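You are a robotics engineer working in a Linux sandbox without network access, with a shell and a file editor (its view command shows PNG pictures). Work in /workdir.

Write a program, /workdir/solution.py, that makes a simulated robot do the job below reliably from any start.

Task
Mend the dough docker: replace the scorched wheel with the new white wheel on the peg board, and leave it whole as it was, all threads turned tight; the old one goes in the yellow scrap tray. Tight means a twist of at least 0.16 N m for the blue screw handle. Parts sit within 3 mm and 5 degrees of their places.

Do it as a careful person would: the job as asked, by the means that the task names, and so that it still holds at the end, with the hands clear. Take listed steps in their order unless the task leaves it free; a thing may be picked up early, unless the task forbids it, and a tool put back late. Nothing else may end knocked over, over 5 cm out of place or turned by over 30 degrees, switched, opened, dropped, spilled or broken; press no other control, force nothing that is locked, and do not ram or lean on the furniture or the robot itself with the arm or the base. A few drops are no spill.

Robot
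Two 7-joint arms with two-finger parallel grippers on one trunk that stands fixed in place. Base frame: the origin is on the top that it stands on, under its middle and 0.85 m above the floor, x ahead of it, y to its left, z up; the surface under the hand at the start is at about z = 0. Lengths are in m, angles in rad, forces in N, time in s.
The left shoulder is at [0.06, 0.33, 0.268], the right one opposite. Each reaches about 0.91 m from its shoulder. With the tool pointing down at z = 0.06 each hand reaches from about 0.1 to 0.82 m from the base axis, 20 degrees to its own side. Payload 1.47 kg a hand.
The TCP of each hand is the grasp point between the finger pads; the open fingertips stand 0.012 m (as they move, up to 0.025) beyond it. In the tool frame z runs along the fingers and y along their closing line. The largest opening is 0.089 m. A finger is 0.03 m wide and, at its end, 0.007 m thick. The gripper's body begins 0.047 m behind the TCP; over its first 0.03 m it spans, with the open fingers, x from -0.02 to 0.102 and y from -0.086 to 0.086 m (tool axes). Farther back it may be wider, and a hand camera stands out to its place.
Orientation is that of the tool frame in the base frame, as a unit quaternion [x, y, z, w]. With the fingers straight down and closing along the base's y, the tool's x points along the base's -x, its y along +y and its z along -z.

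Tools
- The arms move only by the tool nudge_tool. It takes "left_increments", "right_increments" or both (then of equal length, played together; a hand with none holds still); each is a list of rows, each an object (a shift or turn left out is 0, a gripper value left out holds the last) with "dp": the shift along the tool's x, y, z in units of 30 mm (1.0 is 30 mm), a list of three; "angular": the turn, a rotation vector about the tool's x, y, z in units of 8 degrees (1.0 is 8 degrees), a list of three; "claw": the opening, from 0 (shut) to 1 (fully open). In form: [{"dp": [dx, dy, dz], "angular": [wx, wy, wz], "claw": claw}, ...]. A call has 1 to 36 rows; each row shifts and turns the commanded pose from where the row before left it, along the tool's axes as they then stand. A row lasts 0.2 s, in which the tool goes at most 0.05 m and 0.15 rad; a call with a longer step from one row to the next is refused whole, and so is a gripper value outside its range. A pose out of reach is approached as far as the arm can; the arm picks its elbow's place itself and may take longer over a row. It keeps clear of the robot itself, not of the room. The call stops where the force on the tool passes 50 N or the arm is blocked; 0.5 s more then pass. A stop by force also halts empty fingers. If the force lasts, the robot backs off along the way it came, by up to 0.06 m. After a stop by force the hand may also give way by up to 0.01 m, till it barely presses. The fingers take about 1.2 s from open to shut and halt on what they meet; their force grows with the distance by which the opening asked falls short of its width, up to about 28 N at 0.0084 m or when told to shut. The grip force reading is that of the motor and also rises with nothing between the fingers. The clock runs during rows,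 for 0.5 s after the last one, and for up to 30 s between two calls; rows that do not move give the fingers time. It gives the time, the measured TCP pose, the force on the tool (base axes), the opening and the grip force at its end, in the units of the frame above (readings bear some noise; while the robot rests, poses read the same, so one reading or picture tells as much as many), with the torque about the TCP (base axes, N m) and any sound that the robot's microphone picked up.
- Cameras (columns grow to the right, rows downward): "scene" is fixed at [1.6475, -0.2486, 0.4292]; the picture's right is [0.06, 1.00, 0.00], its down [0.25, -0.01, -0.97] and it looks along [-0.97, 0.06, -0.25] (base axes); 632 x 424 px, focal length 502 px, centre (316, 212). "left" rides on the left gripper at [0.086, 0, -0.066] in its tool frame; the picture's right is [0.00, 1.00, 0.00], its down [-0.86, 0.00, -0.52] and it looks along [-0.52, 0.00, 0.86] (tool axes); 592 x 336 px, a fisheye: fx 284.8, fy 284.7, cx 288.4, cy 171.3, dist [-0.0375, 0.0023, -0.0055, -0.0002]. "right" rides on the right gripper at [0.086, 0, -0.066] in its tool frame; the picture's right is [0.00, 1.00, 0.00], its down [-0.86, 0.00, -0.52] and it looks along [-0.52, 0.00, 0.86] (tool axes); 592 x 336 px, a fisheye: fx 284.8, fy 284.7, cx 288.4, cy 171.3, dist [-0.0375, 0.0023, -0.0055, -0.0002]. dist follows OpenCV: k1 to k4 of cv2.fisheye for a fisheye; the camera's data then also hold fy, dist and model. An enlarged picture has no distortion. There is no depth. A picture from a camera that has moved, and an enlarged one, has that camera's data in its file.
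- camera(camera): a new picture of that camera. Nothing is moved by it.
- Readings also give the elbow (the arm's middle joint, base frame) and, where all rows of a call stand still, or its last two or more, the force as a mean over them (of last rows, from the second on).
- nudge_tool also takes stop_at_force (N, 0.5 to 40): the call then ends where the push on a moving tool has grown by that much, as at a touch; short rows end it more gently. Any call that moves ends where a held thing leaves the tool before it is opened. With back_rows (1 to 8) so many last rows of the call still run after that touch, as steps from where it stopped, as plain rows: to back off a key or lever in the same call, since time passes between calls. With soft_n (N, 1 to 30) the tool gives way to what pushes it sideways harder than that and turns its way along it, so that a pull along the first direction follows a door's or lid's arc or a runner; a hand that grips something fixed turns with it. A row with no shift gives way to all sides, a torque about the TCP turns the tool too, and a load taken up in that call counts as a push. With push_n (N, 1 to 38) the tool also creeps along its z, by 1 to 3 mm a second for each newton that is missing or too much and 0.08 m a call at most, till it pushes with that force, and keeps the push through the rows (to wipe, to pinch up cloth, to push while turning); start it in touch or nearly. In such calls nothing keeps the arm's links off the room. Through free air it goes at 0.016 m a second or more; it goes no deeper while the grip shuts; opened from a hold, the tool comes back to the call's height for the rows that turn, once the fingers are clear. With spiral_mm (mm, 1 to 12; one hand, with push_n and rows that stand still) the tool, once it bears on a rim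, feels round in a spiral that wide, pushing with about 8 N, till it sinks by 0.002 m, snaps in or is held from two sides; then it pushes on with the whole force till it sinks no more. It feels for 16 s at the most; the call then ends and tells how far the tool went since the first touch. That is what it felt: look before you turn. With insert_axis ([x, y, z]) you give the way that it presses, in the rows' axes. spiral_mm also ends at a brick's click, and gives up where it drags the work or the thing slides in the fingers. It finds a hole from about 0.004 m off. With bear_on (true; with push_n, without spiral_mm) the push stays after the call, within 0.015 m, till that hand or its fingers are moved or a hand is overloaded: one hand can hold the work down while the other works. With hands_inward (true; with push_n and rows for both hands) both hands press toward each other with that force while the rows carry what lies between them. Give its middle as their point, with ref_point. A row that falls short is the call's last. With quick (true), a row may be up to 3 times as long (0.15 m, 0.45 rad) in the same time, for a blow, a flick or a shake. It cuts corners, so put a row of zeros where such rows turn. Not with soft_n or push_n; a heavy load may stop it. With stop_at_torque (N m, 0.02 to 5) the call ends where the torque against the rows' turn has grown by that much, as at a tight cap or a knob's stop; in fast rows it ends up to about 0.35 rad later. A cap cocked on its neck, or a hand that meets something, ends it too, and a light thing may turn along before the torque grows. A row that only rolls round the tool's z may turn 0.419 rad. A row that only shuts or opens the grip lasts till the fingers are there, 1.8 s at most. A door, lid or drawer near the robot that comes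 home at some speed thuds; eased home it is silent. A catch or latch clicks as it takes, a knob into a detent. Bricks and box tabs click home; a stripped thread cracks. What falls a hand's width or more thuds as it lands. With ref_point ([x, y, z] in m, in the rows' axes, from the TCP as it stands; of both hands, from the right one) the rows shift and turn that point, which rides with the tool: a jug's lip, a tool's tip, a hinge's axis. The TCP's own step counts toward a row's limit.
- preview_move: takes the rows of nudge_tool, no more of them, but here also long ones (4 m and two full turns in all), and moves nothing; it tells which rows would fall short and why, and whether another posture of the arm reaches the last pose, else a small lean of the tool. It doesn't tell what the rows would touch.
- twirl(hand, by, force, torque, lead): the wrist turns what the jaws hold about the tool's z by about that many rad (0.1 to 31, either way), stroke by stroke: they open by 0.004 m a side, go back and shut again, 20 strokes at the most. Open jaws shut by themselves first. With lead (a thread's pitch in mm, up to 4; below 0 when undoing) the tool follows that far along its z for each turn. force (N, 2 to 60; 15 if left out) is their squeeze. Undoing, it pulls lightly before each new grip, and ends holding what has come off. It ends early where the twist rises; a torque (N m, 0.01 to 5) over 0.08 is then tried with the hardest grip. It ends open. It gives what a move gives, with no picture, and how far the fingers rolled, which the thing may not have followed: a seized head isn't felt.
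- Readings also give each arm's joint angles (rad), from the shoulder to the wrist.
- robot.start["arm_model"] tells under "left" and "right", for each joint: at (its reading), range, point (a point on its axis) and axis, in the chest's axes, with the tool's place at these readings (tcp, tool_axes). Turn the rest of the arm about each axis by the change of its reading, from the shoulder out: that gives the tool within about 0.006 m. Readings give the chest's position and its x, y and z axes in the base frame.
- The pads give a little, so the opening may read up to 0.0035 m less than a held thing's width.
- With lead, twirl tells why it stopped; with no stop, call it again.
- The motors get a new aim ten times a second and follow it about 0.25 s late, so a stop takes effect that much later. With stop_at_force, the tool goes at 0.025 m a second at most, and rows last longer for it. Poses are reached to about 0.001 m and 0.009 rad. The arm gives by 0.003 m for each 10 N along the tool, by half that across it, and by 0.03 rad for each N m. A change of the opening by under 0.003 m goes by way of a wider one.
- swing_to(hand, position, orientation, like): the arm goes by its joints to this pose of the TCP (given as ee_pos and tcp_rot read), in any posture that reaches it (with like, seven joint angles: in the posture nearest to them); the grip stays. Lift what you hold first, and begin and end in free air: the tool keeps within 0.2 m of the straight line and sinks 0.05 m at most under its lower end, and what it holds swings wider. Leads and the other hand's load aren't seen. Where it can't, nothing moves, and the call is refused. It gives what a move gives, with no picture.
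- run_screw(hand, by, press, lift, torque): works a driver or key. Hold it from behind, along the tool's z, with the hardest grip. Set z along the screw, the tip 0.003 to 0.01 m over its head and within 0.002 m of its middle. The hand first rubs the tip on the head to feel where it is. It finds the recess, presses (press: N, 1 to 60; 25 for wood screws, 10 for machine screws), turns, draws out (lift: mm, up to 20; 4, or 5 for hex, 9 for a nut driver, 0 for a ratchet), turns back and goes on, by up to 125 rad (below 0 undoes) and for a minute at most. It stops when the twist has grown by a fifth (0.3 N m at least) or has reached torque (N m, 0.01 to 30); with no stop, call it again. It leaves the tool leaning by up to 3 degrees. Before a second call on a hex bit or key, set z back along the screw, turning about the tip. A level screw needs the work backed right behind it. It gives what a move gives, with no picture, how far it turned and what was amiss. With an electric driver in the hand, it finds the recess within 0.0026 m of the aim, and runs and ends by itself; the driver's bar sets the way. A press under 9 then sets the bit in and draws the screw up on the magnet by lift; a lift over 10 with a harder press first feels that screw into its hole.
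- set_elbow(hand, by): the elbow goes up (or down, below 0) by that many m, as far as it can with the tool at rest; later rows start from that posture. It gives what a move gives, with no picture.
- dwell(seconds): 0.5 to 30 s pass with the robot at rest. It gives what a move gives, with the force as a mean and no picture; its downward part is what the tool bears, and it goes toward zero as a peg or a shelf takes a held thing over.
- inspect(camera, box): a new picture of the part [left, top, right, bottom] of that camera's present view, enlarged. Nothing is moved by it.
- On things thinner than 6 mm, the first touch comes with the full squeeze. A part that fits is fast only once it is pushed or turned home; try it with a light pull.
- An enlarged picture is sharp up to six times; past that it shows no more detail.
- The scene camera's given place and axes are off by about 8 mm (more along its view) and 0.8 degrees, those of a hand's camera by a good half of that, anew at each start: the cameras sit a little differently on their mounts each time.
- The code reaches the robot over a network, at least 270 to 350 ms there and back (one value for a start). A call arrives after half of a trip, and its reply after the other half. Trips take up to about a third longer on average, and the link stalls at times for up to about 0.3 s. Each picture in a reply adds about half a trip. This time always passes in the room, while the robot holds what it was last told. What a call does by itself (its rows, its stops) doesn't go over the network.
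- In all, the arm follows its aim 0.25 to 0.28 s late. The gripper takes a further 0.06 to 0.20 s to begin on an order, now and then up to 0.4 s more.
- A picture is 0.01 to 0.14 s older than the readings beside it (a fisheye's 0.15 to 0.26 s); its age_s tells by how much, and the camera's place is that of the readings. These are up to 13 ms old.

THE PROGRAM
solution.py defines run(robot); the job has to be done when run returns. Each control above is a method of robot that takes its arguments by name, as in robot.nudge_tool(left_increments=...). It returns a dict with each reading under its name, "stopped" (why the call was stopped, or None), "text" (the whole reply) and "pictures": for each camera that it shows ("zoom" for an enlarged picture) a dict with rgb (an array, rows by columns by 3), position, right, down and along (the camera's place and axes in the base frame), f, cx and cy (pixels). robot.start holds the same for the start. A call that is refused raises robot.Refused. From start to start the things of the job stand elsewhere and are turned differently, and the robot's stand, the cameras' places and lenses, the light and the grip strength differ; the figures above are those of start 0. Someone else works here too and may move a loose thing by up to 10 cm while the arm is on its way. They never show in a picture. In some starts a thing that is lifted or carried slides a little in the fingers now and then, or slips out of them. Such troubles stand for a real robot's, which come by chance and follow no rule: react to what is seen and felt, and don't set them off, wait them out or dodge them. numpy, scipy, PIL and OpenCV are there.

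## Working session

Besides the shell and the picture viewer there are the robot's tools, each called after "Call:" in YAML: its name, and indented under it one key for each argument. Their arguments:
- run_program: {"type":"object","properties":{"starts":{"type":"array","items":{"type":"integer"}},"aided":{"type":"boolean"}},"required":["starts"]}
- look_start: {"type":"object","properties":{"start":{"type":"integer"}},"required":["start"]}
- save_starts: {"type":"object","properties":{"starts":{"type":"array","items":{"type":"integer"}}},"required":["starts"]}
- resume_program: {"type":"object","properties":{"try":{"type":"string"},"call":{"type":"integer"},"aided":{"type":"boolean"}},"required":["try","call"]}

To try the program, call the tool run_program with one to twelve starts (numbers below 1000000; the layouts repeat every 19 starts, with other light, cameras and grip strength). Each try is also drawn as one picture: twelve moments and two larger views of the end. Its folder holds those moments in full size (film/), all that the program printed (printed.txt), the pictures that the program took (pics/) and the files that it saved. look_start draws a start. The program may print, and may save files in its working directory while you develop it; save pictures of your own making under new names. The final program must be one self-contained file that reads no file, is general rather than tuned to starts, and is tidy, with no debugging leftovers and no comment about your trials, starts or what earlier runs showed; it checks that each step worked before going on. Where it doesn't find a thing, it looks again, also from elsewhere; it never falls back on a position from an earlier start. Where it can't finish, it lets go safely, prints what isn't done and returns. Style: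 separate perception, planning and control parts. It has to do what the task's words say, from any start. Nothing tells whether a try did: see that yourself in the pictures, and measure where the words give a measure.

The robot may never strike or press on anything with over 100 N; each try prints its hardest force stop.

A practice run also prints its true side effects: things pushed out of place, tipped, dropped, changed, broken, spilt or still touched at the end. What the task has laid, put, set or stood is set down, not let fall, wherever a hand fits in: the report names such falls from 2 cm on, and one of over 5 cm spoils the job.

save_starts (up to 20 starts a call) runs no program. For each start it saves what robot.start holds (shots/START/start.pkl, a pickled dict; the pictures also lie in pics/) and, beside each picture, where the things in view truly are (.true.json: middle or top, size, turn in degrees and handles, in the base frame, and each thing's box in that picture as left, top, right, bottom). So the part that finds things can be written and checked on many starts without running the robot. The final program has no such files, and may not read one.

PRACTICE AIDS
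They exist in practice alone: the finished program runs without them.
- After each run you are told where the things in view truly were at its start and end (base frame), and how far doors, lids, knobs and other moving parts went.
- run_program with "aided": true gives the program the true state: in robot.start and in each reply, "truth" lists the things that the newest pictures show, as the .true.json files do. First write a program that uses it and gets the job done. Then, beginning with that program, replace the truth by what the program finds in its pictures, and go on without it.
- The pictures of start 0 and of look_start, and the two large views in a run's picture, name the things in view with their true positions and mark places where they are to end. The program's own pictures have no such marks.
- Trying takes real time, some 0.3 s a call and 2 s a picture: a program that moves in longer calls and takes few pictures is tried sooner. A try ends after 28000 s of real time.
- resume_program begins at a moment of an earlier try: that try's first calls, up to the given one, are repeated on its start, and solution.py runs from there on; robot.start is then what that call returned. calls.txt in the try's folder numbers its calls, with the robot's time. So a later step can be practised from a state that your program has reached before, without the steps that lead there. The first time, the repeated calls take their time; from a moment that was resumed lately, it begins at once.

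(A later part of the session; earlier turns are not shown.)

```bash
cd /workdir; cat dev/src/c_planning.py
```

```text
# ======================================================================================================================
# Planning: where a hand is to be, and which way it gets there
# ======================================================================================================================

Load = namedtuple('Load', 'part pose')
HOVER = 0.075
SWING_HEIGHT = 0.43
NEAR, FAR = 0.11, 0.4
LEAST_PITCH = -66 * DEG
LOW = 0.01
AWKWARD = 4.0
WRIST, WRIST_REACH = np.array([0.0, 0.0, -0.27]), 0.72
ALL_ROUND = np.arange(24) * TURN / 24


class Linkage:
    """The joints of one arm."""

    def __init__(self, model, chest):
        self.at, self.limits = np.array(model['at']), np.array(model['range'])
        self.points, self.axes = chest.apply(np.array(model['point'])), unit(np.array(model['axis']) @ chest.R.T)
        self.tool = chest @ Pose(model['tcp'], np.array(model['tool_axes']).T)
        self.shoulder = self.points[0]
        self.sense = math.copysign(1, -self.axes[0, 2])
        self.resting = at_height(self.shoulder + [0.2, math.copysign(0.03, self.shoulder[1]), 0], SWING_HEIGHT)

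    def forward(self, joints):
        """The tool's pose, and a point on each joint's axis with that axis."""
        moved, points, axes = Pose.upright([0, 0, 0]), [], []
        for point, axis, turn in zip(self.points, self.axes, rotation(self.axes * (joints - self.at)[:, None])):
            points.append(moved.apply(point))
            axes.append(moved.R @ axis)
            moved = moved @ Pose(point - turn @ point, turn)
        return moved @ self.tool, np.array(points), np.array(axes)

    def bearing(self, point):
        return heading(point - self.shoulder)

    def twist(self, stance):
        """The last joint's angle in that stance, with the elbow up."""
        return wrap(self.sense * (stance.yaw - self.bearing(stance.p)) + math.pi)

    def yaw_for(self, point, twist):
        return self.bearing(point) + self.sense * (twist - math.pi)

    def solve(self, stance):
        """The joint angles for a stance with the elbow up, or None where it is out of easy reach."""
        goal, moving = stance.pose, [0, 1, 3, 4, 5, 6]
        joints = np.array([-self.sense * self.bearing(stance.p), 0.2, 0, 1.3, 0, 1.1, self.twist(stance)])
        for _ in range(25):
            tool, points, axes = self.forward(joints)
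            miss = np.concatenate([goal.p - tool.p, 0.3 * Rotation.from_matrix(goal.R @ tool.R.T).as_rotvec()])
            if np.linalg.norm(miss) < 0.001:
                easy = self.margins(joints).min() > 0.1 and joints[3] > 0.72
                return joints if easy else None
            slopes = np.hstack([np.cross(axes, tool.p - points), 0.3 * axes])[moving]
            change = np.linalg.solve(slopes @ slopes.T + 1e-4 * np.eye(6), slopes @ miss)
            joints[moving] += change / max(1.0, abs(change).max() / 0.4)
        return None

    def spare_reach(self, stance):
        return WRIST_REACH - np.linalg.norm(stance.pose.apply(WRIST) - self.shoulder)

    def margins(self, joints):
        return np.minimum(joints - self.limits[:, 0], self.limits[:, 1] - joints)

    def forearm(self, joints):
        elbow, wrist = self.forward(joints)[1][[3, 5]]
        return np.linspace(elbow, wrist, 8)


class Scene:
    """What is known to stand on the table."""

    def __init__(self, shoulders):
        self.table = TableMap()
        self.robot = [(0.0, 0.0, 0.06, 0.6)] + [(*shoulder[:2], 0.075, 0.33) for shoulder in shoulders]
        self.docker = self.tray = self.board = None
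        self.parts = []

    def posts(self, but=None):
        """Everything as upright cylinders: x, y, radius and top."""
        posts = list(self.robot)
        if self.docker is not None:
            tiers = [(0.058, 0.006), (0.036, 0.067), (0.029, 0.215), (0.017, STUD_TOP)]
            posts += [(*self.docker[:2], radius, top) for radius, top in tiers]
        if self.board is not None:
            posts += [(*self.board[:2], 0.052, 0.008), (*self.board[:2], 0.012, 0.036)]
        if self.tray is not None:
            rim = strung(contour(TRAY.corners, 10 * UP), 0.01)[0]
            posts += [(x, y, 0.005, TRAY.height) for x, y, _ in self.tray.apply(rim)]
        for part in self.parts:
            if part is not but and (part.loose or part.shape is HANDLE):
                corners = part.pose.apply(part.shape.corners)
                radius = max(part.shape.reach, level_distance(corners, part.pose.p).max())
                posts.append((*part.pose.p[:2], radius, corners[:, 2].max()))
        return np.array(posts)

    def on_docker(self, point):
        return self.docker is not None and level_distance(point, self.docker) < 0.025

    def headroom(self, stance):
        """How far above a stance the hand, with what it holds, is clear to come and go."""
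        return max(0.053, STUD_TOP + 0.046 - stance.p[2]) if self.on_docker(stance.p) else HOVER

    def in_tray(self, point):
        x, y, _ = self.tray.local(point)
        return abs(x) < TRAY.length / 2 and abs(y) < TRAY.radius

    def way_out(self, part):
        """A short shift that gives the fingers room round a part: to the tray's middle, or to the open table."""
        if self.in_tray(part.pose.p):
            return at_height(self.tray.p - part.pose.p, 0.0)
        places, room, _ = self.table.open_places()
        room = np.minimum(room, level_distance(places, self.docker) - 0.07)
        costs = level_distance(places, part.pose.p) + 10 * np.maximum(0, 0.05 - room)
        return 0.04 * unit(at_height(places[costs.argmin()] - part.pose.p, 0.0))


def gap(points, posts):
    """The least distance from the points to the posts; below 0 inside one."""
    aside = level_distance(points[:, None], posts[:, :2]) - posts[:, 2]
    above = points[:, None, 2] - posts[:, 3]
    outside = np.hypot(np.maximum(aside, 0), np.maximum(above, 0))
    return float(np.where(outside > 0, outside, np.maximum(aside, above)).min())


def load_points(load):
    shape = load.part.shape
    return load.pose.apply(np.vstack([shape.corners[::3], circle(shape.reach, 0.0, 12)]))


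def lowest_point(stance, opening, load):
    return stance.pose.apply(np.vstack([finger_points(opening), load_points(load)]))[:, 2].min()


def grip_opening(part):
    """How wide the jaws are opened to pass over a part."""
    return 2 * part.shape.reach + 0.013


def berth(part, other):
    """How far apart two parts have to stand for either to be gripped from all sides."""
    return 0.125 if HANDLE in (part.shape, other.shape) else 0.08


def firm_on_spikes(part, yaw):
    """Do jaws at that yaw meet a wheel's spikes equally far out on both sides, and opposite each other?"""
    tips = circle(part.shape.spike_tip, 0.0, SPIKES)[part.spikes] @ rotation((part.pose.yaw - yaw) * UP).T
    spans = [tips[side * tips[:, 1] > part.shape.width / 2 - 0.001, 0] for side in (1, -1)]
    return all(map(len, spans)) and min(map(max, spans)) - max(map(min, spans)) > -0.001


def upright_grasps(part):
    """Stances with their costs: the handle by its flats near the top, a ring with the fingertips near its foot."""
    shape, pose = part.shape, part.pose
    pitches = [0, 15, -15, 28, -28] if part.loose else [0] if shape is HANDLE else [0, 15]
    options = []
    for pitch in np.radians(pitches):
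        if shape is HANDLE:
            point, in_tool = pose.p + (shape.height / 2 - 0.012) * UP, np.zeros(3)
        else:
            aside = part.loose * np.clip(0.02 * pitch, -0.008, 0.008)
            lowest = shape.height / 2 - 0.002 - part.loose * (PAD - abs(aside)) * abs(math.sin(pitch))
            point, in_tool = pose.p, np.array([aside, 0, fingertip(shape.width) - lowest / math.cos(pitch)])
        for k, yaw in enumerate(pose.yaw + np.arange(0, TURN - 0.01, shape.period if shape is HANDLE else 15 * DEG)):
            cost = 5 * abs(pitch)
            if shape.spike_tip:
                cost += 0.6 * (k % 2 == (abs(pitch) > 20 * DEG)) + 3 * (not firm_on_spikes(part, yaw))
            options.append((Stance.holding(point, in_tool, yaw, pitch), cost))
    return options


def fallen_grasps(part):
    """Stances with their costs; the cheap ones are those from which a little pitching sets the part upright."""
    shape, axis = part.shape, part.pose.R[:, 2]
    point = part.pose.p + axis * max(0, shape.height / 2 - 0.02)
    options = []
    for way, pitch in itertools.product((axis, -axis), np.radians([30, 15, 0, -15, -30, -45])):
        room_below = (point[2] - 0.002 - PAD * abs(math.sin(pitch))) / math.cos(pitch)
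        depth = fingertip(shape.width) - np.clip(room_below, 0.001, 0.009)
        stance = Stance.holding(point, [0, 0, depth], heading(way), pitch)
        level = level_pitch(Load(part, stance.pose.inverse() @ part.pose))
        if shape is HANDLE:
            options.append((stance, abs(pitch) + AWKWARD * (not LEAST_PITCH < level < 0)))
        else:
            options.append((stance, 0.5 * abs(pitch) + abs(level)))
    return options


def level_pitch(load):
    """The pitch at which a held part is upright; of a ring's two faces either may be up."""
    x, _, z = -load.pose.R[:, 2]
    pitch = math.atan2(x, z)
    return pitch if load.part.shape is HANDLE else wrap(pitch + 12 * DEG, math.pi) - 12 * DEG


class Planner:
    """Chooses stances and routes for one arm, while the other one rests."""

    def __init__(self, linkage, other, scene):
        self.linkage, self.scene = linkage, scene
        self.other_arm = [(*other.shoulder[:2], 0.14, 0.8), (*other.resting[:2], 0.12, 0.8)]

    def posts(self, but=None):
        return np.vstack([self.scene.posts(but), self.other_arm])

    def choose(self, options, opening, twist, part=None):
        """The cheapest of the (stance, cost) options that is in reach and has room; or None.

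        The twist is that of the wrist now: less turning is better. The part is the one to be gripped or let go
        there, for which the hand has to come from above.
        """
        posts, fingers, ranked = self.posts(but=part), finger_points(opening), []
        for stance, cost in options:
            turned = self.linkage.twist(stance)
            if abs(turned) > 145 * DEG:
                continue
            if not (part and self.scene.on_docker(stance.p)):
                body, tips = stance.pose.apply(BODY_POINTS), stance.pose.apply(fingers)
                body_room = min(gap(body, posts), body[:, 2].min())
                if body_room < 0.004 or gap(tips, posts[posts[:, 3] > LOW]) < 0:
                    continue
                cost += 40 * max(0, 0.03 - body_room) + 100 * max(0, 0.008 - gap(tips, posts))
            ranked.append((cost + 0.1 * abs(turned - twist) + 0.5 * max(0, abs(turned) - 2), stance))
        for _, stance in sorted(ranked, key=lambda option: option[0]):
            above = stance.raised(self.scene.headroom(stance) if part else 0.0)
            joints = self.linkage.solve(stance)
            if joints is not None and self.linkage.solve(above) is not None:
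                forearm = self.linkage.forearm(joints)
                if (min(gap(forearm, posts[len(self.scene.robot):]), forearm[:, 2].min()) > 0.065
                        and gap(above.pose.apply(np.vstack([BODY_POINTS, fingers])), posts) > 0.002):
                    return stance
        return None

    def outlook(self, point, distance, twist, avoid=None):
        """A stance from which the camera sees the point, about that far beyond the fingers; not near the yaw avoid."""
        liked = -20 * DEG if distance > NEAR else 0.0
        options = [(Stance.holding(point, [0.062 - 0.36 * far, 0, far], yaw, pitch),
                    2 * abs(pitch - liked) + 12 * (far - distance))
                   for yaw in np.arange(0, TURN, 30 * DEG) for pitch in np.array([-20, 0, 20, 35]) * DEG
                   for far in (distance, distance + 0.08) if avoid is None or abs(wrap(yaw - avoid)) > 80 * DEG]
        posts, fingers = self.posts(), finger_points(WIDEST)
        options = [(stance, cost) for stance, cost in options if gap(stance.pose.apply(fingers), posts) > 0.03]
        return self.choose(options, WIDEST, twist)

    def grasp(self, part, twist):
        """A stance in which the jaws shut on the part as it is now, unlike those that have snagged; or None."""
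        options = [(stance, cost + AWKWARD * sum(abs(wrap(yaw - stance.yaw, math.pi)) < 25 * DEG for yaw in part.snags))
                   for stance, cost in (fallen_grasps if part.fallen else upright_grasps)(part)]
        return self.choose(options, grip_opening(part), twist, part)

    def dragging(self, part, way, twist):
        """A stance in which the shut jaws bear on top of the part and can go on by that way; or None."""
        top = at_height(part.pose.p, part.pose.apply(part.shape.corners)[:, 2].max())
        stances = [Stance.holding(top, [PAD * np.sign(pitch), 0, fingertip(0.0)], yaw, pitch)
                   for yaw in ALL_ROUND for pitch in np.radians([0, 15, -15, 30, -30, -45])]
        return self.choose([(stance, 5 * abs(stance.pitch)) for stance in stances
                            if self.linkage.spare_reach(replace(stance, p=stance.p + way)) > 0.005], 0.0, twist, part)

    def setting(self, load, point, twist, yaws, pitches):
        """A stance that holds the load at the point, at the first of the pitches or one close to it; or None."""
        options = []
        for yaw, pitch in itertools.product(yaws, pitches):
            stance = Stance.holding(point, load.pose.p, yaw, pitch)
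            sunk = max(0.0, -lowest_point(stance, load.part.shape.width, load))
            options.append((stance.raised(sunk), 5 * abs(pitch - pitches[0])))
        return self.choose(options, load.part.shape.width, twist, load.part)

    def laying(self, load, floor, twist, yaws=ALL_ROUND):
        """A stance that sets the load down at a point of a surface; or None.

        A ring that is let go askew tips flat. A handle that can't be stood up is laid down for a better grip.
        """
        level, shape = level_pitch(load), load.part.shape
        slant = (4 if shape is HANDLE else 45) * DEG
        liked = np.clip(np.clip(level, -28 * DEG, 28 * DEG), level - slant, level + slant)
        pitches = [pitch for pitch in liked + np.radians([0, -4, 8, -15, 15, 25])
                   if abs(pitch - level) < slant + 3 * DEG and LEAST_PITCH < pitch < 40 * DEG]
        if pitches:
            return self.setting(load, floor + shape.height / 2 * UP, twist, yaws, pitches)
        for yaw in self.linkage.yaw_for(floor, np.radians([90, -90, 60, -60, 120, -120, 30, -30])):
            stance = self.setting(load, floor + shape.width / 2 * UP, twist, [yaw], [wrap(level + TURN / 4, math.pi)])
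            if stance:
                grasps = fallen_grasps(replace(load.part, pose=stance.pose @ load.pose))
                if self.choose([g for g in grasps if g[1] < AWKWARD], grip_opening(load.part), twist, load.part):
                    return stance
        return None

    def seating(self, load, twist):
        """A stance that holds the load in its seat, with its spikes or flats as they were; or None."""
        part, level = load.part, level_pitch(load)
        if abs(level) > (6 if part.shape is HANDLE else 25) * DEG:
            return None
        held_yaw = (Stance(np.zeros(3), 0.0, level).pose @ load.pose).yaw
        period = part.shape.period
        yaws = part.seat.yaw - held_yaw + np.arange(0, TURN - 0.01, period) if period else ALL_ROUND
        return self.setting(load, part.seat.p, twist, yaws, [level])

    def scrapping(self, load, twist):
        """A stance that sets the load in the tray, if it can be with the hand's body on the robot's side."""
        tray = self.scene.tray
        bearing, floor = self.linkage.bearing(tray.p), at_height(tray.p, TRAY_FLOOR)
        return (self.laying(load, floor, twist, [bearing + wrap(tray.yaw - bearing, math.pi)])
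                or self.laying(load, floor, twist))

    def parking(self, load, twist, taker):
        """A free place on the table for the load, within the reach of the taker's arm too."""
        scene, part = self.scene, load.part
        places, room, inland = scene.table.open_places()
        tall = part.shape is HANDLE
        keep_off = [(scene.docker, 0.18 if tall else 0.14), (scene.board, 0.14 if tall else 0.11), (scene.tray.p, 0.14)]
        keep_off += [(post, 0.28 if post[1] else 0.18) for post in scene.robot]
        keep_off += [(other.pose.p, berth(part, other)) for other in scene.parts if other.loose and other is not part]
        crowding = np.max([0.045 - room] + [least - level_distance(places, p) for p, least in keep_off], axis=0)
        stretch = level_distance(places, taker.shoulder) - 0.55
        costs = (level_distance(places, scene.docker) - 0.8 * np.minimum(room, 0.1) - 2 * np.minimum(inland, 0.14)
                 + 2 * np.maximum(0, stretch) + 8 * np.maximum(0, crowding) + 200 * (room < 0.03))
        for _ in range(25):
            if len(costs) and costs.min() < 100:
                place = places[costs.argmin()]
                if self.laying(load, place, twist):
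                    return place
                costs[level_distance(places, place) < 0.04] = np.inf
        raise Failure(f'there is no free place for the {part.name}')

    def unwrapped(self, start, twist, goal):
        """The goal with the yaw that the wrist comes to without passing its end."""
        swing = wrap(self.linkage.bearing(goal.p) - self.linkage.bearing(start.p))
        rough = start.yaw + swing + self.linkage.sense * (self.linkage.twist(goal) - twist)
        return Stance(goal.p, rough + wrap(goal.yaw - rough), goal.pitch)

    def route(self, start, goal, opening, load):
        """The shortest way, as stances, that keeps the hand and its load off everything known; or None."""
        posts = self.posts(but=load and load.part)
        hand = np.vstack([BODY_POINTS, finger_points(opening)] + ([load_points(load)] if load else []))

        def room(stance):
            points = stance.pose.apply(hand)
            return min(gap(points, posts), points[:, 2].min(), 0.03 + 5 * self.linkage.spare_reach(stance))

        def narrowest(stances):
            legs = [(a, b, 1 + int(np.linalg.norm(b.p - a.p) / 0.02 + turn_between(a, b) / 0.2))
                    for a, b in zip(stances, stances[1:])]
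            return min(room(a.toward(b, (k + 1) / count)) for a, b, count in legs for k in range(count))

        enough, best = min(0.03, room(start), room(goal)) - 0.002, (-1.0, None)
        for routes in (routes_over(start, goal), routes_round(start, goal)):
            for stances in sorted(routes, key=lambda way: sum(np.linalg.norm(b.p - a.p) for a, b in zip(way, way[1:]))):
                clear = narrowest(stances)
                if clear > best[0] and all(self.in_reach(stance) for stance in stances[1:-1]):
                    best = (clear, stances)
                    if clear >= enough:
                        break
            if best[0] >= min(0.015, enough):
                break
        return best[1][1:] if best[0] >= min(0.005, enough) else None

    def in_reach(self, stance):
        """Can the arm reach the stance, leaving aside how the wrist is twisted?"""
        return any(self.linkage.solve(Stance(stance.p, stance.yaw + turn, stance.pitch)) is not None
                   for turn in (0, 0.3, -0.3))

    def perch(self, point, twist=-90 * DEG):
        """A stance high up and toward the point, where the arm can change its posture freely."""
        away = at_height(point - self.linkage.shoulder, 0.0)
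        p = at_height(self.linkage.shoulder + unit(away) * np.clip(np.linalg.norm(away), 0.3, 0.53), SWING_HEIGHT)
        return Stance(p, self.linkage.yaw_for(p, twist))

    def rest(self):
        """A stance beside the work, out of the other arm's way."""
        return Stance(self.linkage.resting, self.linkage.yaw_for(self.linkage.resting, -125 * DEG))


def turn_between(a, b):
    return math.hypot(b.yaw - a.yaw, b.pitch - a.pitch)


def via(start, goal, share, z, aside=0.0):
    between = start.toward(goal, share)
    return Stance(at_height(between.p + aside, z), between.yaw, between.pitch)


def routes_over(start, goal):
    heights = [z for z in (start.p[2], goal.p[2], 0.16, 0.23, 0.3, 0.36, 0.42) if z >= min(start.p[2], goal.p[2])]
    return [[start, goal]] + [[start, via(start, goal, up, z), via(start, goal, down, z), goal]
                              for z in heights for up in (0, 0.3, 0.5) for down in (1, 0.7, 0.5)]


def routes_round(start, goal):
    heights = itertools.product((start.p[2], 0.2, 0.33), (goal.p[2], 0.2, 0.33))
    return [[start, via(start, goal, 0, first, out * aside), via(start, goal, 1, last, back * aside), goal]
            for first, last in heights for aside in circle(0.14, 0.0, 8) for out, back in ((0, 1), (1, 0), (1, 1))]
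```

```bash
cd /workdir; cat dev/src/d_control.py
```

```text
# ======================================================================================================================
# Control: one arm, its jaws and its camera
# ======================================================================================================================

SHIFT_UNIT, TURN_UNIT, MOST_ROWS = 0.03, 8 * DEG, 36
STILL = [{}, {}]
WRIST_END = 160 * DEG
MOST_STROKES = 14
SNUG, TIGHT, FIRM, HARD = 0.13, 0.2, 0.26, 0.36


class Arm:
    """Plain moves and readings. Every move starts from the measured pose, so one that ends early leaves no error."""

    def __init__(self, robot, name):
        self.robot, self.name = robot, name
        self.load = None
        self.read(robot.start)
        self.lens = robot.start['pictures'][name]
        self.camera_error = np.zeros(6)
        self.mount = self.pose.inverse() @ Camera(self.lens, self.camera_error).given

    def read(self, reply):
        def reading(key):
            return np.array(reply[f'{self.name}_{key}'])

        self.pose = Pose(reading('ee_pos'), Rotation.from_quat(reading('tcp_rot')).as_matrix())
        self.stance = Stance.of(self.pose)
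        self.joints, self.opening = reading('joint angles'), float(reading('gripper_width'))
        self.force = reading('mean force' if f'{self.name}_mean force' in reply else 'contact_force')
        self.torque = reading('torque')
        if self.load and (self.opening < 0.55 * self.load.part.shape.width or 'left the tool' in str(reply['stopped'])):
            part, self.load = self.load.part, None
            part.pose = Pose.upright(at_height(self.pose.p, part.shape.height / 2))
            raise Lost(f'the {part.name} slipped out of the {self.name} hand')

    @property
    def twist(self):
        return self.joints[6]

    def play(self, rows, **stops):
        """Runs the rows; tells whether one of the stops that were asked for ended them."""
        for first in range(0, len(rows), MOST_ROWS):
            reply = self.robot.nudge_tool(**{f'{self.name}_increments': rows[first:first + MOST_ROWS]}, **stops)
            self.read(reply)
            if reply['stopped'] and (not stops or 'passed its limit' in reply['stopped']):
                raise Trouble(f'the {self.name} hand was stopped')
            if reply['stopped'] or any('out of reach' in key for key in reply):
                return bool(reply['stopped'])
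        return False

    def rows(self, poses):
        """The rows that take the tool from where it is through the poses."""
        steps = [a.inverse() @ b for a, b in zip([self.pose] + poses, poses)]
        return [{'dp': (step.p / SHIFT_UNIT).tolist(),
                 'angular': (Rotation.from_matrix(step.R).as_rotvec() / TURN_UNIT).tolist()} for step in steps]

    def glide(self, stances, step):
        """Rows along straight legs through the stances, with a pause at each corner."""
        poses = []
        for a, b in zip([self.stance] + stances, stances):
            count = math.ceil(max(np.linalg.norm(b.p - a.p) / step, turn_between(a, b) / 0.13))
            poses += [a.toward(b, (k + 1) / count).pose for k in range(count)] + [b.pose] * (b is not stances[-1])
        return self.rows(poses or [stances[-1].pose])

    @staticmethod
    def roll(turn, rise=0.0, step=0.4):
        """Rows that turn the upright tool anticlockwise, as seen from above, while it rises."""
        count = max(1, math.ceil(abs(turn) / step))
        return [{'dp': [0, 0, -rise / count / SHIFT_UNIT], 'angular': [0, 0, -turn / count / TURN_UNIT]}] * count

    def nearest(self, stance):
        return Stance(stance.p, self.stance.yaw + wrap(stance.yaw - self.stance.yaw), stance.pitch)

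    def is_at(self, stance, tolerance):
        return (np.linalg.norm(stance.p - self.pose.p) < tolerance
                and turn_between(self.stance, self.nearest(stance)) < 0.01 + 4 * tolerance)

    def follow(self, stances, step=0.035):
        self.play(self.glide(stances, step) + STILL)

    def settle(self, stance, tolerance=0.0006):
        """Goes straight to a stance close by and takes out what the arm's give leaves of the way."""
        for attempt in range(4):
            if self.is_at(stance, tolerance):
                return
            self.follow([self.stance.toward(self.nearest(stance), 0.8 if attempt else 1.0)], 0.02)
        if not self.is_at(stance, 0.003):
            raise Trouble(f'the {self.name} hand does not come to its place')

    def feel(self, stance, force, step):
        """Goes straight to a stance, step by step; tells whether a touch stopped the hand."""
        return self.play(self.glide([self.nearest(stance)], step), stop_at_force=force)

    def rise(self, by):
        self.follow([self.stance.raised(by)], 0.025)

    def swing(self, stance, joints):
        try:
            self.read(self.robot.swing_to(hand=self.name, position=stance.p.tolist(), like=joints.tolist(),
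                                          orientation=Rotation.from_matrix(stance.pose.R).as_quat().tolist()))
        except self.robot.Refused as refusal:
            raise Trouble(f'the {self.name} arm cannot change its posture') from refusal

    def weight(self):
        """The mean downward force on the resting tool."""
        self.play(STILL * 2)
        return -self.force[2]

    def open(self, opening):
        if self.load:
            self.load.part.pose, self.load = self.pose @ self.load.pose, None
        if abs(self.opening - opening) > 0.002:
            self.play([{'claw': min(1.0, opening / WIDEST)}])

    def grip(self, part):
        """Shuts the jaws on the part, where it was seen."""
        self.play([{'claw': 0.0}])
        narrowest = 2 * part.shape.radius if part.shape is SCORCHED else part.shape.width
        if not narrowest - 0.004 < self.opening < 2 * part.shape.reach + 0.002:
            raise Trouble(f'the jaws did not shut on the {part.name}')
        held = self.pose.inverse() @ part.pose
        self.load = Load(part, Pose(held.p * [1, 0, 1], held.R))

    def view(self):
        return View(self.robot.camera(camera=self.name)['pictures'][self.name], self.camera_error)

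    def close_view(self, shape, pose, margin):
        box = Camera(self.lens, self.camera_error, self.pose @ self.mount).box_round(shape, pose, margin)
        return View(self.robot.inspect(camera=self.name, box=box)['pictures']['zoom'], self.camera_error)


class Hand(Arm):
    """An arm with its planner: the checked moves that the job is made of."""

    def __init__(self, robot, name, planner):
        super().__init__(robot, name)
        self.planner, self.linkage, self.scene = planner, planner.linkage, planner.scene
        self.calibrated = False

    def travel(self, goal):
        """Goes to a stance by a free way; by way of a fresh posture where that fails or a joint nears its end."""
        for attempt in range(3):
            if self.is_at(goal, 0.012 if attempt else 0.004):
                return
            if attempt or self.linkage.margins(self.joints)[[0, 2, 4]].min() < 0.7:
                self.stretch(self.planner.perch(goal.p, self.linkage.twist(goal)))
            self.cross(self.planner.unwrapped(self.stance, self.twist, goal))
        if not self.is_at(goal, 0.012):
            raise Trouble(f'the {self.name} hand does not get to its place')

    def cross(self, goal):
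        route = self.planner.route(self.stance, goal, self.opening, self.load)
        if route:
            self.follow(route)

    def stretch(self, stance):
        """Rises clear of everything and swings to a high stance, with the elbow up."""
        if self.pose.p[2] < SWING_HEIGHT - 0.03:
            self.cross(Stance(self.planner.perch(self.pose.p).p, self.stance.yaw))
        if self.pose.p[2] < SWING_HEIGHT - 0.03:
            self.rise(SWING_HEIGHT - self.pose.p[2])
        if self.pose.p[2] < SWING_HEIGHT - 0.03:
            raise Trouble(f'the {self.name} hand cannot rise')
        self.swing(stance, self.linkage.solve(stance))

    def rest(self):
        if not self.is_at(self.planner.rest(), 0.03):
            self.stretch(self.planner.rest())

    def withdraw(self):
        self.rise(min(self.scene.headroom(self.stance), max(0.0, SWING_HEIGHT - self.pose.p[2])))

    def aim(self, plan, look):
        """Hovers over the stance that the plan gives, looks, and plans anew till the stance stays; gives it."""
        for attempt in range(4):
            stance = plan()
            if stance is None:
                raise Trouble(f'the {self.name} hand has no stance for that')
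            above = stance.raised(self.scene.headroom(stance))
            near = level_distance(above.p, self.pose.p) < 0.02 and turn_between(self.stance, self.nearest(above)) < 0.3
            if attempt and near:
                return stance
            self.travel(above)
            look()
        raise Trouble(f'the {self.name} hand finds no steady aim')

    def look(self, part, half=0.012):
        """Measures where a part is; tells how far that is from where it was thought to be."""
        found = see_again(self.close_view(part.shape, part.pose, half + 0.002), part, half, self.scene.docker)
        if found.quality < FAIR:
            raise Lost(f'the {part.name} is not where it was')
        moved, part.pose = np.linalg.norm(found.pose.p - part.pose.p), found.pose
        return moved

    def look_at_load(self):
        """Measures how the load sits in the jaws, since it may have slid."""
        part, held = self.load
        view = self.close_view(part.shape, self.pose @ held, 0.012)
        found = see_in_hand(view, part.shape, view.given @ self.mount.inverse(), held)
        if found.quality > FAIR:
            self.load = Load(part, found.pose)

    def look_before_grip(self, part):
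        self.look(part)
        if part.fallen and part.shape is HANDLE:
            part.pose = with_hole_down(self.close_view(HANDLE, part.pose, 0.005), part.pose)

    def take(self, part):
        """Grips a part and lifts it clear; the handle is unscrewed for that."""
        self.open(grip_opening(part))
        stance = self.aim(lambda: self.planner.grasp(part, self.twist), lambda: self.look_before_grip(part))
        clear = stance.raised(self.scene.headroom(stance))
        self.settle(clear, 0.002)
        if self.feel(stance, 6, 0.005):
            if self.pose.p[2] > stance.p[2] + 0.005:
                part.snags += (stance.yaw,)
                raise Trouble(f'the fingers met something on their way to the {part.name}')
            stance = stance.raised(self.pose.p[2] + 0.0005 - stance.p[2])
        self.settle(stance)
        if part.loose and self.look(part, 0.006) > 0.003:
            raise Trouble(f'the {part.name} has moved')
        self.grip(part)
        if part.shape is HANDLE and not part.loose:
            self.unscrew()
        start = self.stance
        if self.feel(start.raised(clear.p[2] - start.p[2]), 6, 0.005):
            self.follow([start], 0.005)
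            self.open(grip_opening(part))
            raise Trouble(f'the {part.name} is stuck')
        part.loose, part.snags = True, ()

    def drag(self, part, way):
        """Slides a part along, with the tips of the shut jaws on top of it."""
        self.open(0.0)
        stance = self.aim(lambda: self.planner.dragging(part, way, self.twist), lambda: self.look(part))
        self.settle(stance.raised(0.02), 0.002)
        if not self.feel(stance.raised(-0.015), 3, 0.002) or self.pose.p[2] > stance.p[2] + 0.008:
            raise Trouble(f'the fingers do not come to bear on the {part.name}')
        self.play(STILL + self.glide([replace(self.stance, p=self.pose.p + way)], 0.002) + STILL, push_n=3)
        part.pose = Pose(part.pose.p + way, part.pose.R)
        self.withdraw()

    def lower(self, stance, gap_above, leeway):
        """Comes down from a little above a stance till the load bears on something, at most the leeway too high."""
        self.settle(stance.raised(gap_above))
        if not (self.feel(stance.raised(0.006), 6, 0.004) or self.feel(stance.raised(-0.007), 3, 0.0012)):
            raise Trouble(f'the {self.load.part.name} does not come to rest')
        if self.pose.p[2] - stance.p[2] > leeway:
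            raise Trouble(f'the {self.load.part.name} has met something on its way down')

    def release(self, opening=None):
        self.open(opening or grip_opening(self.load.part))
        self.withdraw()

    def put_down(self):
        """Lowers the load straight down, on whatever is there, and lets go."""
        self.feel(self.stance.raised(-self.pose.p[2]), 4, 0.005)
        self.release()

    def sees_bare_table(self, place):
        screens = np.split(finger_points(self.opening), 2) + [load_points(self.load)]
        return is_bare_round(self.view(), place, [self.pose.apply(corners) for corners in screens])

    def free_turn(self, way):
        """How far the wrist can still turn anticlockwise (way 1) or clockwise (way -1)."""
        return WRIST_END - way * self.linkage.sense * self.twist

    def stroke(self, rows, **stops):
        """Turns the handle; tells by how much, and whether a stop ended it."""
        before = self.twist
        stopped = self.play(rows, **stops)
        return abs(self.twist - before), stopped

    def regrip(self, way):
        """Lets go of the handle, winds the wrist back by whole flats and grips again, on the docker's axis."""
        handle, height = self.load.part, self.pose.p[2]
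        self.open(grip_opening(handle))
        self.play(self.roll(-way * (self.free_turn(-way) // HANDLE.period) * HANDLE.period))
        self.settle(Stance(at_height(self.scene.docker, height), self.stance.yaw), 0.0012)
        self.grip(handle)

    def is_held_down(self):
        """Tries the load with a light pull."""
        start = self.stance
        held = self.feel(start.raised(0.007), 3, 0.001) or self.weight() > 2.2
        if held:
            self.follow([start], 0.002)
        return held

    def unscrew(self):
        """Turns the handle off. One that has only just caught the thread binds, so it is first turned on a little."""
        handle, to_go = self.load.part, (THREAD_TURNS - 0.5) * TURN
        if handle.pose.p[2] - handle.seat.p[2] > THREAD_TURNS * THREAD_PITCH / 2:
            self.regrip(-1)
            to_go = self.stroke(self.roll(-TURN / 2, -THREAD_PITCH / 2), stop_at_torque=SNUG)[0] / 2
        for _ in range(MOST_STROKES):
            turn = self.free_turn(1)
            to_go -= self.stroke(self.roll(turn, THREAD_PITCH * turn / TURN))[0]
            if to_go < 0 and not self.is_held_down():
                return
            self.regrip(1)
        self.release()
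        raise Failure('the handle does not come off')

    def start_thread(self):
        """The first stroke goes about the docker's axis, however the handle sits in the jaws."""
        axis, turn = self.scene.docker, -self.free_turn(-1)
        angles = np.linspace(0, turn, 1 + math.ceil(abs(turn) / 0.14))[1:]
        tool = Pose.upright(axis).inverse() @ self.pose
        poses = [Pose.upright(axis + (THREAD_PITCH * angle / TURN - 0.001) * UP, angle) @ tool for angle in angles]
        return self.stroke(self.rows(poses), stop_at_torque=2 * SNUG)[0]

    def screw(self):
        """Turns the handle on: briskly for most of the thread, then slowly till it is snug, then tight."""
        turned = self.start_thread()
        self.regrip(-1)
        for _ in range(MOST_STROKES):
            brisk = min(self.free_turn(-1), (THREAD_TURNS - 0.25) * TURN - turned)
            turn, step = (brisk, 0.4) if brisk > 0.2 else (self.free_turn(-1) - 25 * DEG, 5 * DEG)
            done, snug = self.stroke(self.roll(-turn, -THREAD_PITCH * turn / TURN, step), stop_at_torque=SNUG)
            turned += done
            if snug and turned > (THREAD_TURNS - 1) * TURN and self.tighten():
                return
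            if snug or self.free_turn(-1) < 45 * DEG:
                self.regrip(-1)
        self.release()
        raise Lost('the handle does not come tight')

    def tighten(self):
        """Turns on in small steps till it feels firm; tells whether the twist then is well above what is asked."""
        twists = [0.0, 0.0]
        for _ in range(12):
            self.play(self.roll(-2 * DEG) + STILL)
            twists.append(self.torque[2])
            if twists[-1] > HARD or np.median(twists[-3:]) > FIRM:
                return True
        return min(twists[-3:]) > TIGHT
```

```bash
cd /workdir; cat dev/src/e_job.py
```

```text
# ======================================================================================================================
# The job
# ======================================================================================================================

WORK_MIDDLE, WORK_HALF = np.array([0.5, 0.0, 0.0]), 0.42
SURVEY_POINTS = [np.array([x, y, 0.0]) for y in (0.0, 0.25, -0.25) for x in (0.55, 0.3)]
SEARCH_OFFSETS = [np.zeros(3)] + list(circle(0.22, 0.0, 5))
ATTEMPTS = 10


class Job:
    """The main hand takes the docker apart and builds it up again; the one nearer the tray takes the scrap there."""

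    def __init__(self, robot):
        start = robot.start
        chest = Pose(start['chest position'], np.array(start['chest axes']).T)
        left, right = (Linkage(start['arm_model'][name], chest) for name in ('left', 'right'))
        self.scene = Scene([left.shoulder, right.shoulder])
        self.hands = [Hand(robot, 'left', Planner(left, right, self.scene)),
                      Hand(robot, 'right', Planner(right, left, self.scene))]
        self.views = [View(start['pictures'][hand.name], hand.camera_error) for hand in self.hands]
        self.main = self.second = self.active = self.new_wheel = None
        self.stack, self.parked = [], []

    # ---- the steps ----

    def survey(self):
        scene = self.scene
        scene.tray = next(self.finds(TRAY, TRAY.height / 2, SURE))
        self.hands.sort(key=lambda hand: -level_distance(hand.linkage.shoulder, scene.tray.p))
        self.main, self.second = self.hands
        for rough in self.finds(HANDLE, HANDLE_HEIGHT, FAIR):
            if self.measure_docker(rough):
                break
        self.views = list(self.wide_views([at_height(0.6 * scene.docker, 0.0)]))
        self.new_wheel = Part(WHEEL, next(self.finds(WHEEL, PEG_HEIGHT, CLEAR)), loose=True)
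        scene.parts.append(self.new_wheel)
        scene.board = self.new_wheel.pose.p

    def take_apart(self):
        while self.stack:
            part = self.stack[-1]
            if part.shape is WHEEL:
                self.retry(part, lambda: self.examine(part))
            if part.shape is SCORCHED:
                return
            self.move(part, self.main)
            self.parked.append(self.stack.pop())
        raise Failure('the scorched wheel lies deeper than the fingers reach')

    def scrap_old_wheel(self):
        self.move(self.stack[-1], self.second, self.put_in_tray)
        self.new_wheel.seat = self.stack.pop().seat

    def build_up(self):
        for part in [self.new_wheel] + self.parked[:0:-1]:
            self.move(part, self.main, self.put_on_spindle)
            self.stack.append(part)

    def screw_tight(self):
        self.move(self.parked[0], self.main, self.put_on_spindle)

    def let_go(self):
        """Leaves both hands empty and out of the way."""
        for hand in sorted(self.hands, key=lambda hand: hand is not self.active):
            for step in (lambda: hand.load and self.park(hand, hand), lambda: hand.load and hand.put_down(),
                         lambda: hand.load or hand.rest()):
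                try:
                    step()
                except (Trouble, Failure) as trouble:
                    print(f'While letting go: {trouble}.')

    # ---- finding things ----

    def call(self, hand):
        """Makes way for a hand to work. Its camera is first set right on the stack, which the other has measured."""
        if hand is not self.active:
            self.hands[hand is self.hands[0]].rest()
            self.active = hand
            hand.stretch(hand.planner.perch(WORK_MIDDLE))
        if self.main and self.main.calibrated and not hand.calibrated:
            top = next(part for part in self.stack[::-1] if not part.loose)
            self.calibrate(hand, top)
        return hand

    def calibrate(self, hand, part):
        yaw = None
        for _ in range(2):
            stance = hand.planner.outlook(part.pose.p, NEAR, hand.twist, avoid=yaw)
            if stance:
                hand.travel(stance)
                view = hand.close_view(part.shape, part.pose, 0.018)
                found, error = calibrated([view], part.shape, part.pose, np.zeros(6))
                if found.quality > FAIR:
                    hand.camera_error, hand.calibrated = error, True
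                    return
                yaw = stance.yaw
        raise Trouble(f'the {hand.name} camera does not show the {part.name}')

    def look_from(self, point, distance, avoid=None):
        """Brings a camera to bear on the point; gives its hand, or None."""
        for hand in sorted(self.hands, key=lambda hand: hand is not self.active):
            stance = hand.planner.outlook(point, distance, hand.twist, avoid)
            if stance:
                try:
                    self.call(hand).travel(stance)
                    return hand
                except Lost:
                    raise
                except Trouble as trouble:
                    print(f'Looking from elsewhere: {trouble}.')
                    self.active.withdraw()
        return None

    def looks(self, point, distance):
        """Brings a camera to bear on the point from one side, then from another; gives its hand each time."""
        hand = None
        for _ in range(2):
            hand = self.look_from(point, distance, hand and hand.stance.yaw)
            if not hand:
                return
            yield hand

    def wide_views(self, points):
        """Pictures of the table round each point."""
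        for point in points:
            for hand in self.looks(point, FAR):
                view = hand.view()
                self.scene.table.add(view)
                yield view

    def finds(self, shape, height, quality):
        """Poses of things like that at that height: in the pictures at hand, then in new ones from all over."""
        for view in itertools.chain(self.views, self.wide_views(SURVEY_POINTS)):
            for found in see_upright(view, shape, at_height(WORK_MIDDLE, height), WORK_HALF)[:2]:
                if found.quality > quality:
                    yield found.pose
        raise Failure(f'the {shape.name} is nowhere to be seen')

    def measure_docker(self, rough):
        """Looks at the handle from four sides, which gives both the docker's axis and the error of the camera."""
        scene, hand = self.scene, self.call(self.main)
        scene.docker, scene.parts = rough.p, [Part(HANDLE, rough)]
        above = rough.p + (HANDLE.height / 2 + 0.042) * UP
        stance = Stance(above, hand.linkage.yaw_for(above, 135 * DEG * hand.linkage.sense))
        if hand.linkage.solve(stance) is None:
            return False
        hand.travel(stance)
        views = [hand.close_view(HANDLE, rough, 0.018)]
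        for _ in range(3):
            hand.play(hand.roll(-TURN / 4) + STILL)
            views.append(hand.close_view(HANDLE, rough, 0.018))
        rough = Pose.upright(at_height(rough.p, HANDLE_HEIGHT))
        found, error = calibrated(views, HANDLE, rough, [0.02, 0.02, 0, 0.005, 0.005, 0.2])
        if found.quality < FAIR:
            return False
        hand.camera_error, hand.calibrated, scene.docker = error, True, found.pose.p
        for shape, height in STACK[::-1] + ((HANDLE, HANDLE_HEIGHT),):
            seat = Pose.upright(at_height(scene.docker, height), found.pose.yaw)
            self.stack.append(Part(shape, seat, seat))
        scene.parts = list(self.stack)
        return True

    def examine(self, wheel):
        """Tells whether the wheel on top of the stack is the scorched one, and notes how its spikes stand."""
        hand = self.call(self.main)
        hand.open(grip_opening(wheel))
        hand.aim(lambda: hand.planner.grasp(wheel, hand.twist), lambda: None)
        view, height = hand.close_view(WHEEL, wheel.seat, 0.008), wheel.seat.p[2]
        found, shape = max(((see_on_spindle(view, shape, self.scene.docker, height - 0.002, height + 0.002), shape)
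                            for shape in (WHEEL, SCORCHED)), key=lambda pair: pair[0].quality)
        if found.quality < FAIR:
            raise Trouble('there is no wheel on top of the stack')
        wheel.shape, wheel.pose, wheel.seat = shape, found.pose, Pose.upright(wheel.seat.p, found.pose.yaw)
        if shape is SCORCHED:
            wheel.spikes = spikes_present(view, shape, found.pose)

    def find_tray(self, hand):
        """Looks at the tray below the hand; if it isn't there, looks for it all over."""
        view, old = hand.view(), self.scene.tray
        found = best_of(sightings(view, TRAY, [old], 0.02, [0.004, 0.004, 0.002, 0, 0, 0.05]), old)
        if found.quality < FAIR:
            found = best_of(see_upright(view, TRAY, old.p, 0.14), old)
            if found.quality < CLEAR:
                self.views = []
                found = Sighting(next(self.finds(TRAY, TRAY.height / 2, SURE)), SURE)
                self.call(hand)
        self.scene.tray = found.pose

    def search(self, part):
        """Finds a part that isn't where it was thought to be: on the spindle, or else on the table."""
        last, shape = part.pose.p, part.shape
        if part.seat and level_distance(last, self.scene.docker) < 0.04 and self.is_on_spindle(part):
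            return
        part.loose, part.pose = True, Pose.upright(at_height(last, shape.height / 2))
        others = [other.pose.p for other in self.scene.parts if other.loose and other is not part]
        below = [part.pose.p]
        for view in self.wide_views([at_height(last, 0.0) + offset for offset in SEARCH_OFFSETS]):
            seen = [found.pose.p for found in see_dropped(view, shape, last, 0.42) if found.quality > FAINT]
            suspects = []
            for point in seen[:1] + below + seen[1:]:
                if self.scene.table.holds(point) and all(level_distance(point, p) > 0.025 for p in others + suspects):
                    suspects.append(point)
            if any(self.is_at_point(part, point) for point in suspects[:3]):
                return
            below = []
        raise Failure(f'the {part.name} is nowhere to be seen')

    def is_on_spindle(self, part):
        low, high = part.seat.p[2] - 0.002, STUD_TOP + part.shape.height / 2
        for hand in self.looks(part.seat.p, NEAR):
            found = see_on_spindle(hand.close_view(part.shape, part.seat, 0.03), part.shape, part.seat.p, low, high)
            if found.quality > FAIR:
                part.pose, part.loose = found.pose, False
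                return True
        return False

    def is_at_point(self, part, point):
        """Has a close look at what may be the part."""
        shape, before = part.shape, part.pose
        part.pose = Pose.upright(point)
        hand = self.look_from(point, NEAR)
        part.pose = before
        if hand:
            view = hand.close_view(shape, Pose.upright(point), 0.035)
            pose, quality = see_any_way(view, shape, point, 0.02)
            if quality > CLEAR and (not shape.bore or pose.tilt > 0.5 or shows_hole(view, shape, pose)):
                part.pose = pose
                if shape is SCORCHED:
                    part.spikes = spikes_present(view, shape, pose)
                if shape.bore and not part.fallen and pose.p[2] > PEG_HEIGHT - 0.005:
                    self.scene.board = pose.p
                if level_distance(pose.p, self.scene.tray.p) < 0.12:
                    self.find_tray(hand)
                return True
        return False

    # ---- moving parts ----

    def retry(self, part, attempt):
        """Repeats an attempt with a part till it ends without trouble; after each trouble the hand gets clear."""
        trouble = None
        for _ in range(ATTEMPTS):
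            try:
                if trouble:
                    self.recover(part, trouble)
                return attempt()
            except Trouble as error:
                trouble = error
                print(f'Trying again: {trouble}.')
        raise Failure(f'the {part.name} gives too much trouble')

    def recover(self, part, trouble):
        hand = self.active
        if not hand.load:
            hand.open(max(hand.opening, grip_opening(part)))
        hand.withdraw()
        if isinstance(trouble, Lost):
            self.search(part)

    def move(self, part, hand, deliver=None):
        """Has the hand deliver the part, or park it.

        A part that is still held after a trouble, or that only the other hand reaches, is parked and gripped afresh.
        """
        def attempt():
            for _ in range(5):
                if not self.active.load:
                    fallen, taker = part.fallen, self.taker(part, hand)
                    if not taker or len(part.snags) > 1:
                        self.make_room(part)
                        continue
                    self.call(taker).take(part)
                    if deliver and taker is hand and not fallen:
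                        return deliver(hand)
                self.park(self.active, hand)
                if not deliver and not part.fallen:
                    return None
            raise Trouble(f'the {part.name} does not come within reach')

        self.retry(part, attempt)

    def taker(self, part, liked):
        """A hand that can grip the part, the liked one if it can; or None."""
        return next((hand for hand in (liked, *self.hands) if hand.planner.grasp(part, hand.twist)), None)

    def make_room(self, part):
        """For a part that the jaws don't get round: parks its loose neighbour, or drags it to where there is room."""
        scene, part.snags = self.scene, ()
        for other in scene.parts:
            near = other is not part and level_distance(other.pose.p, part.pose.p) < 0.9 * berth(part, other)
            if near and other.loose and not scene.in_tray(other.pose.p) and self.taker(other, self.main):
                return self.move(other, self.main)
        if part.loose and level_distance(part.pose.p, scene.board) > 0.01:
            way = scene.way_out(part)
            for hand in (self.active, *self.hands):
                if hand.planner.dragging(part, way, hand.twist):
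                    self.call(hand).drag(part, way)
                    return self.is_at_point(part, part.pose.p) or self.search(part)
        if not self.taker(part, self.main):
            raise Failure(f'neither hand can grip the {part.name}')

    def park(self, hand, taker):
        """Sets the load down on a bare place of the table."""
        part, table = hand.load.part, self.scene.table
        for attempt in range(3):
            place = hand.planner.parking(hand.load, hand.twist, taker.linkage)
            stance = hand.aim(lambda: hand.planner.laying(hand.load, place, hand.twist), hand.look_at_load)
            if hand.sees_bare_table(place):
                break
            table.block(place, 0.04)
        hand.lower(stance, 0.025, 0.012)
        hand.release()
        part.come_to_rest(0.0)
        hand.look(part)

    def put_in_tray(self, hand):
        def look():
            hand.rise(0.04)
            self.find_tray(hand)
            hand.look_at_load()

        part = hand.load.part
        hand.lower(hand.aim(lambda: hand.planner.scrapping(hand.load, hand.twist), look), 0.035, 0.012)
        hand.release(hand.opening + 0.007)
        part.come_to_rest(TRAY_FLOOR)
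        hand.look(part)
        hand.rise(0.04)
        self.find_tray(hand)
        if not self.scene.in_tray(part.pose.p):
            raise Trouble(f'the {part.name} is not in the tray')

    def put_on_spindle(self, hand):
        """Slides a ring down into its seat, or screws the handle tight; then looks whether it sits right."""
        part = hand.load.part
        handle, foot = part.shape is HANDLE, part.seat.p[2] - part.shape.height / 2
        stance = hand.aim(lambda: hand.planner.seating(hand.load, 2 * hand.linkage.sense if handle else hand.twist),
                          hand.look_at_load)
        if handle:
            thread = THREAD_TURNS * THREAD_PITCH
            hand.lower(stance.raised(thread), STUD_TOP + 0.008 - foot - thread, 0.0035)
            part.loose = False
            hand.screw()
        else:
            hand.lower(stance, STUD_TOP + 0.008 - foot, SHOULDER - 0.003 - foot)
        hand.release()
        part.loose, part.pose = False, part.seat
        hand.look(part, 0.006)
        askew = part.shape.spike_tip and abs(part.pose.yaw - part.seat.yaw) > 4 * DEG
        if askew or abs(part.pose.p[2] - part.seat.p[2]) > 0.002:
            raise Trouble(f'the {part.name} does not sit right')


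def run(robot):
    job = Job(robot)
    steps = [('finding the docker, the tray and the new wheel', job.survey),
             ('taking off the parts above the scorched wheel', job.take_apart),
             ('putting the scorched wheel in the tray', job.scrap_old_wheel),
             ('putting the new wheel and the other rings on', job.build_up),
             ('screwing the handle tight', job.screw_tight)]
    try:
        while steps:
            steps[0][1]()
            del steps[0]
        print('The docker is mended.')
    except (Trouble, Failure, robot.Refused) as reason:
        print(f'Stopped: {reason}. Not done: ' + '; '.join(name for name, _ in steps) + '.')
    job.let_go()
```

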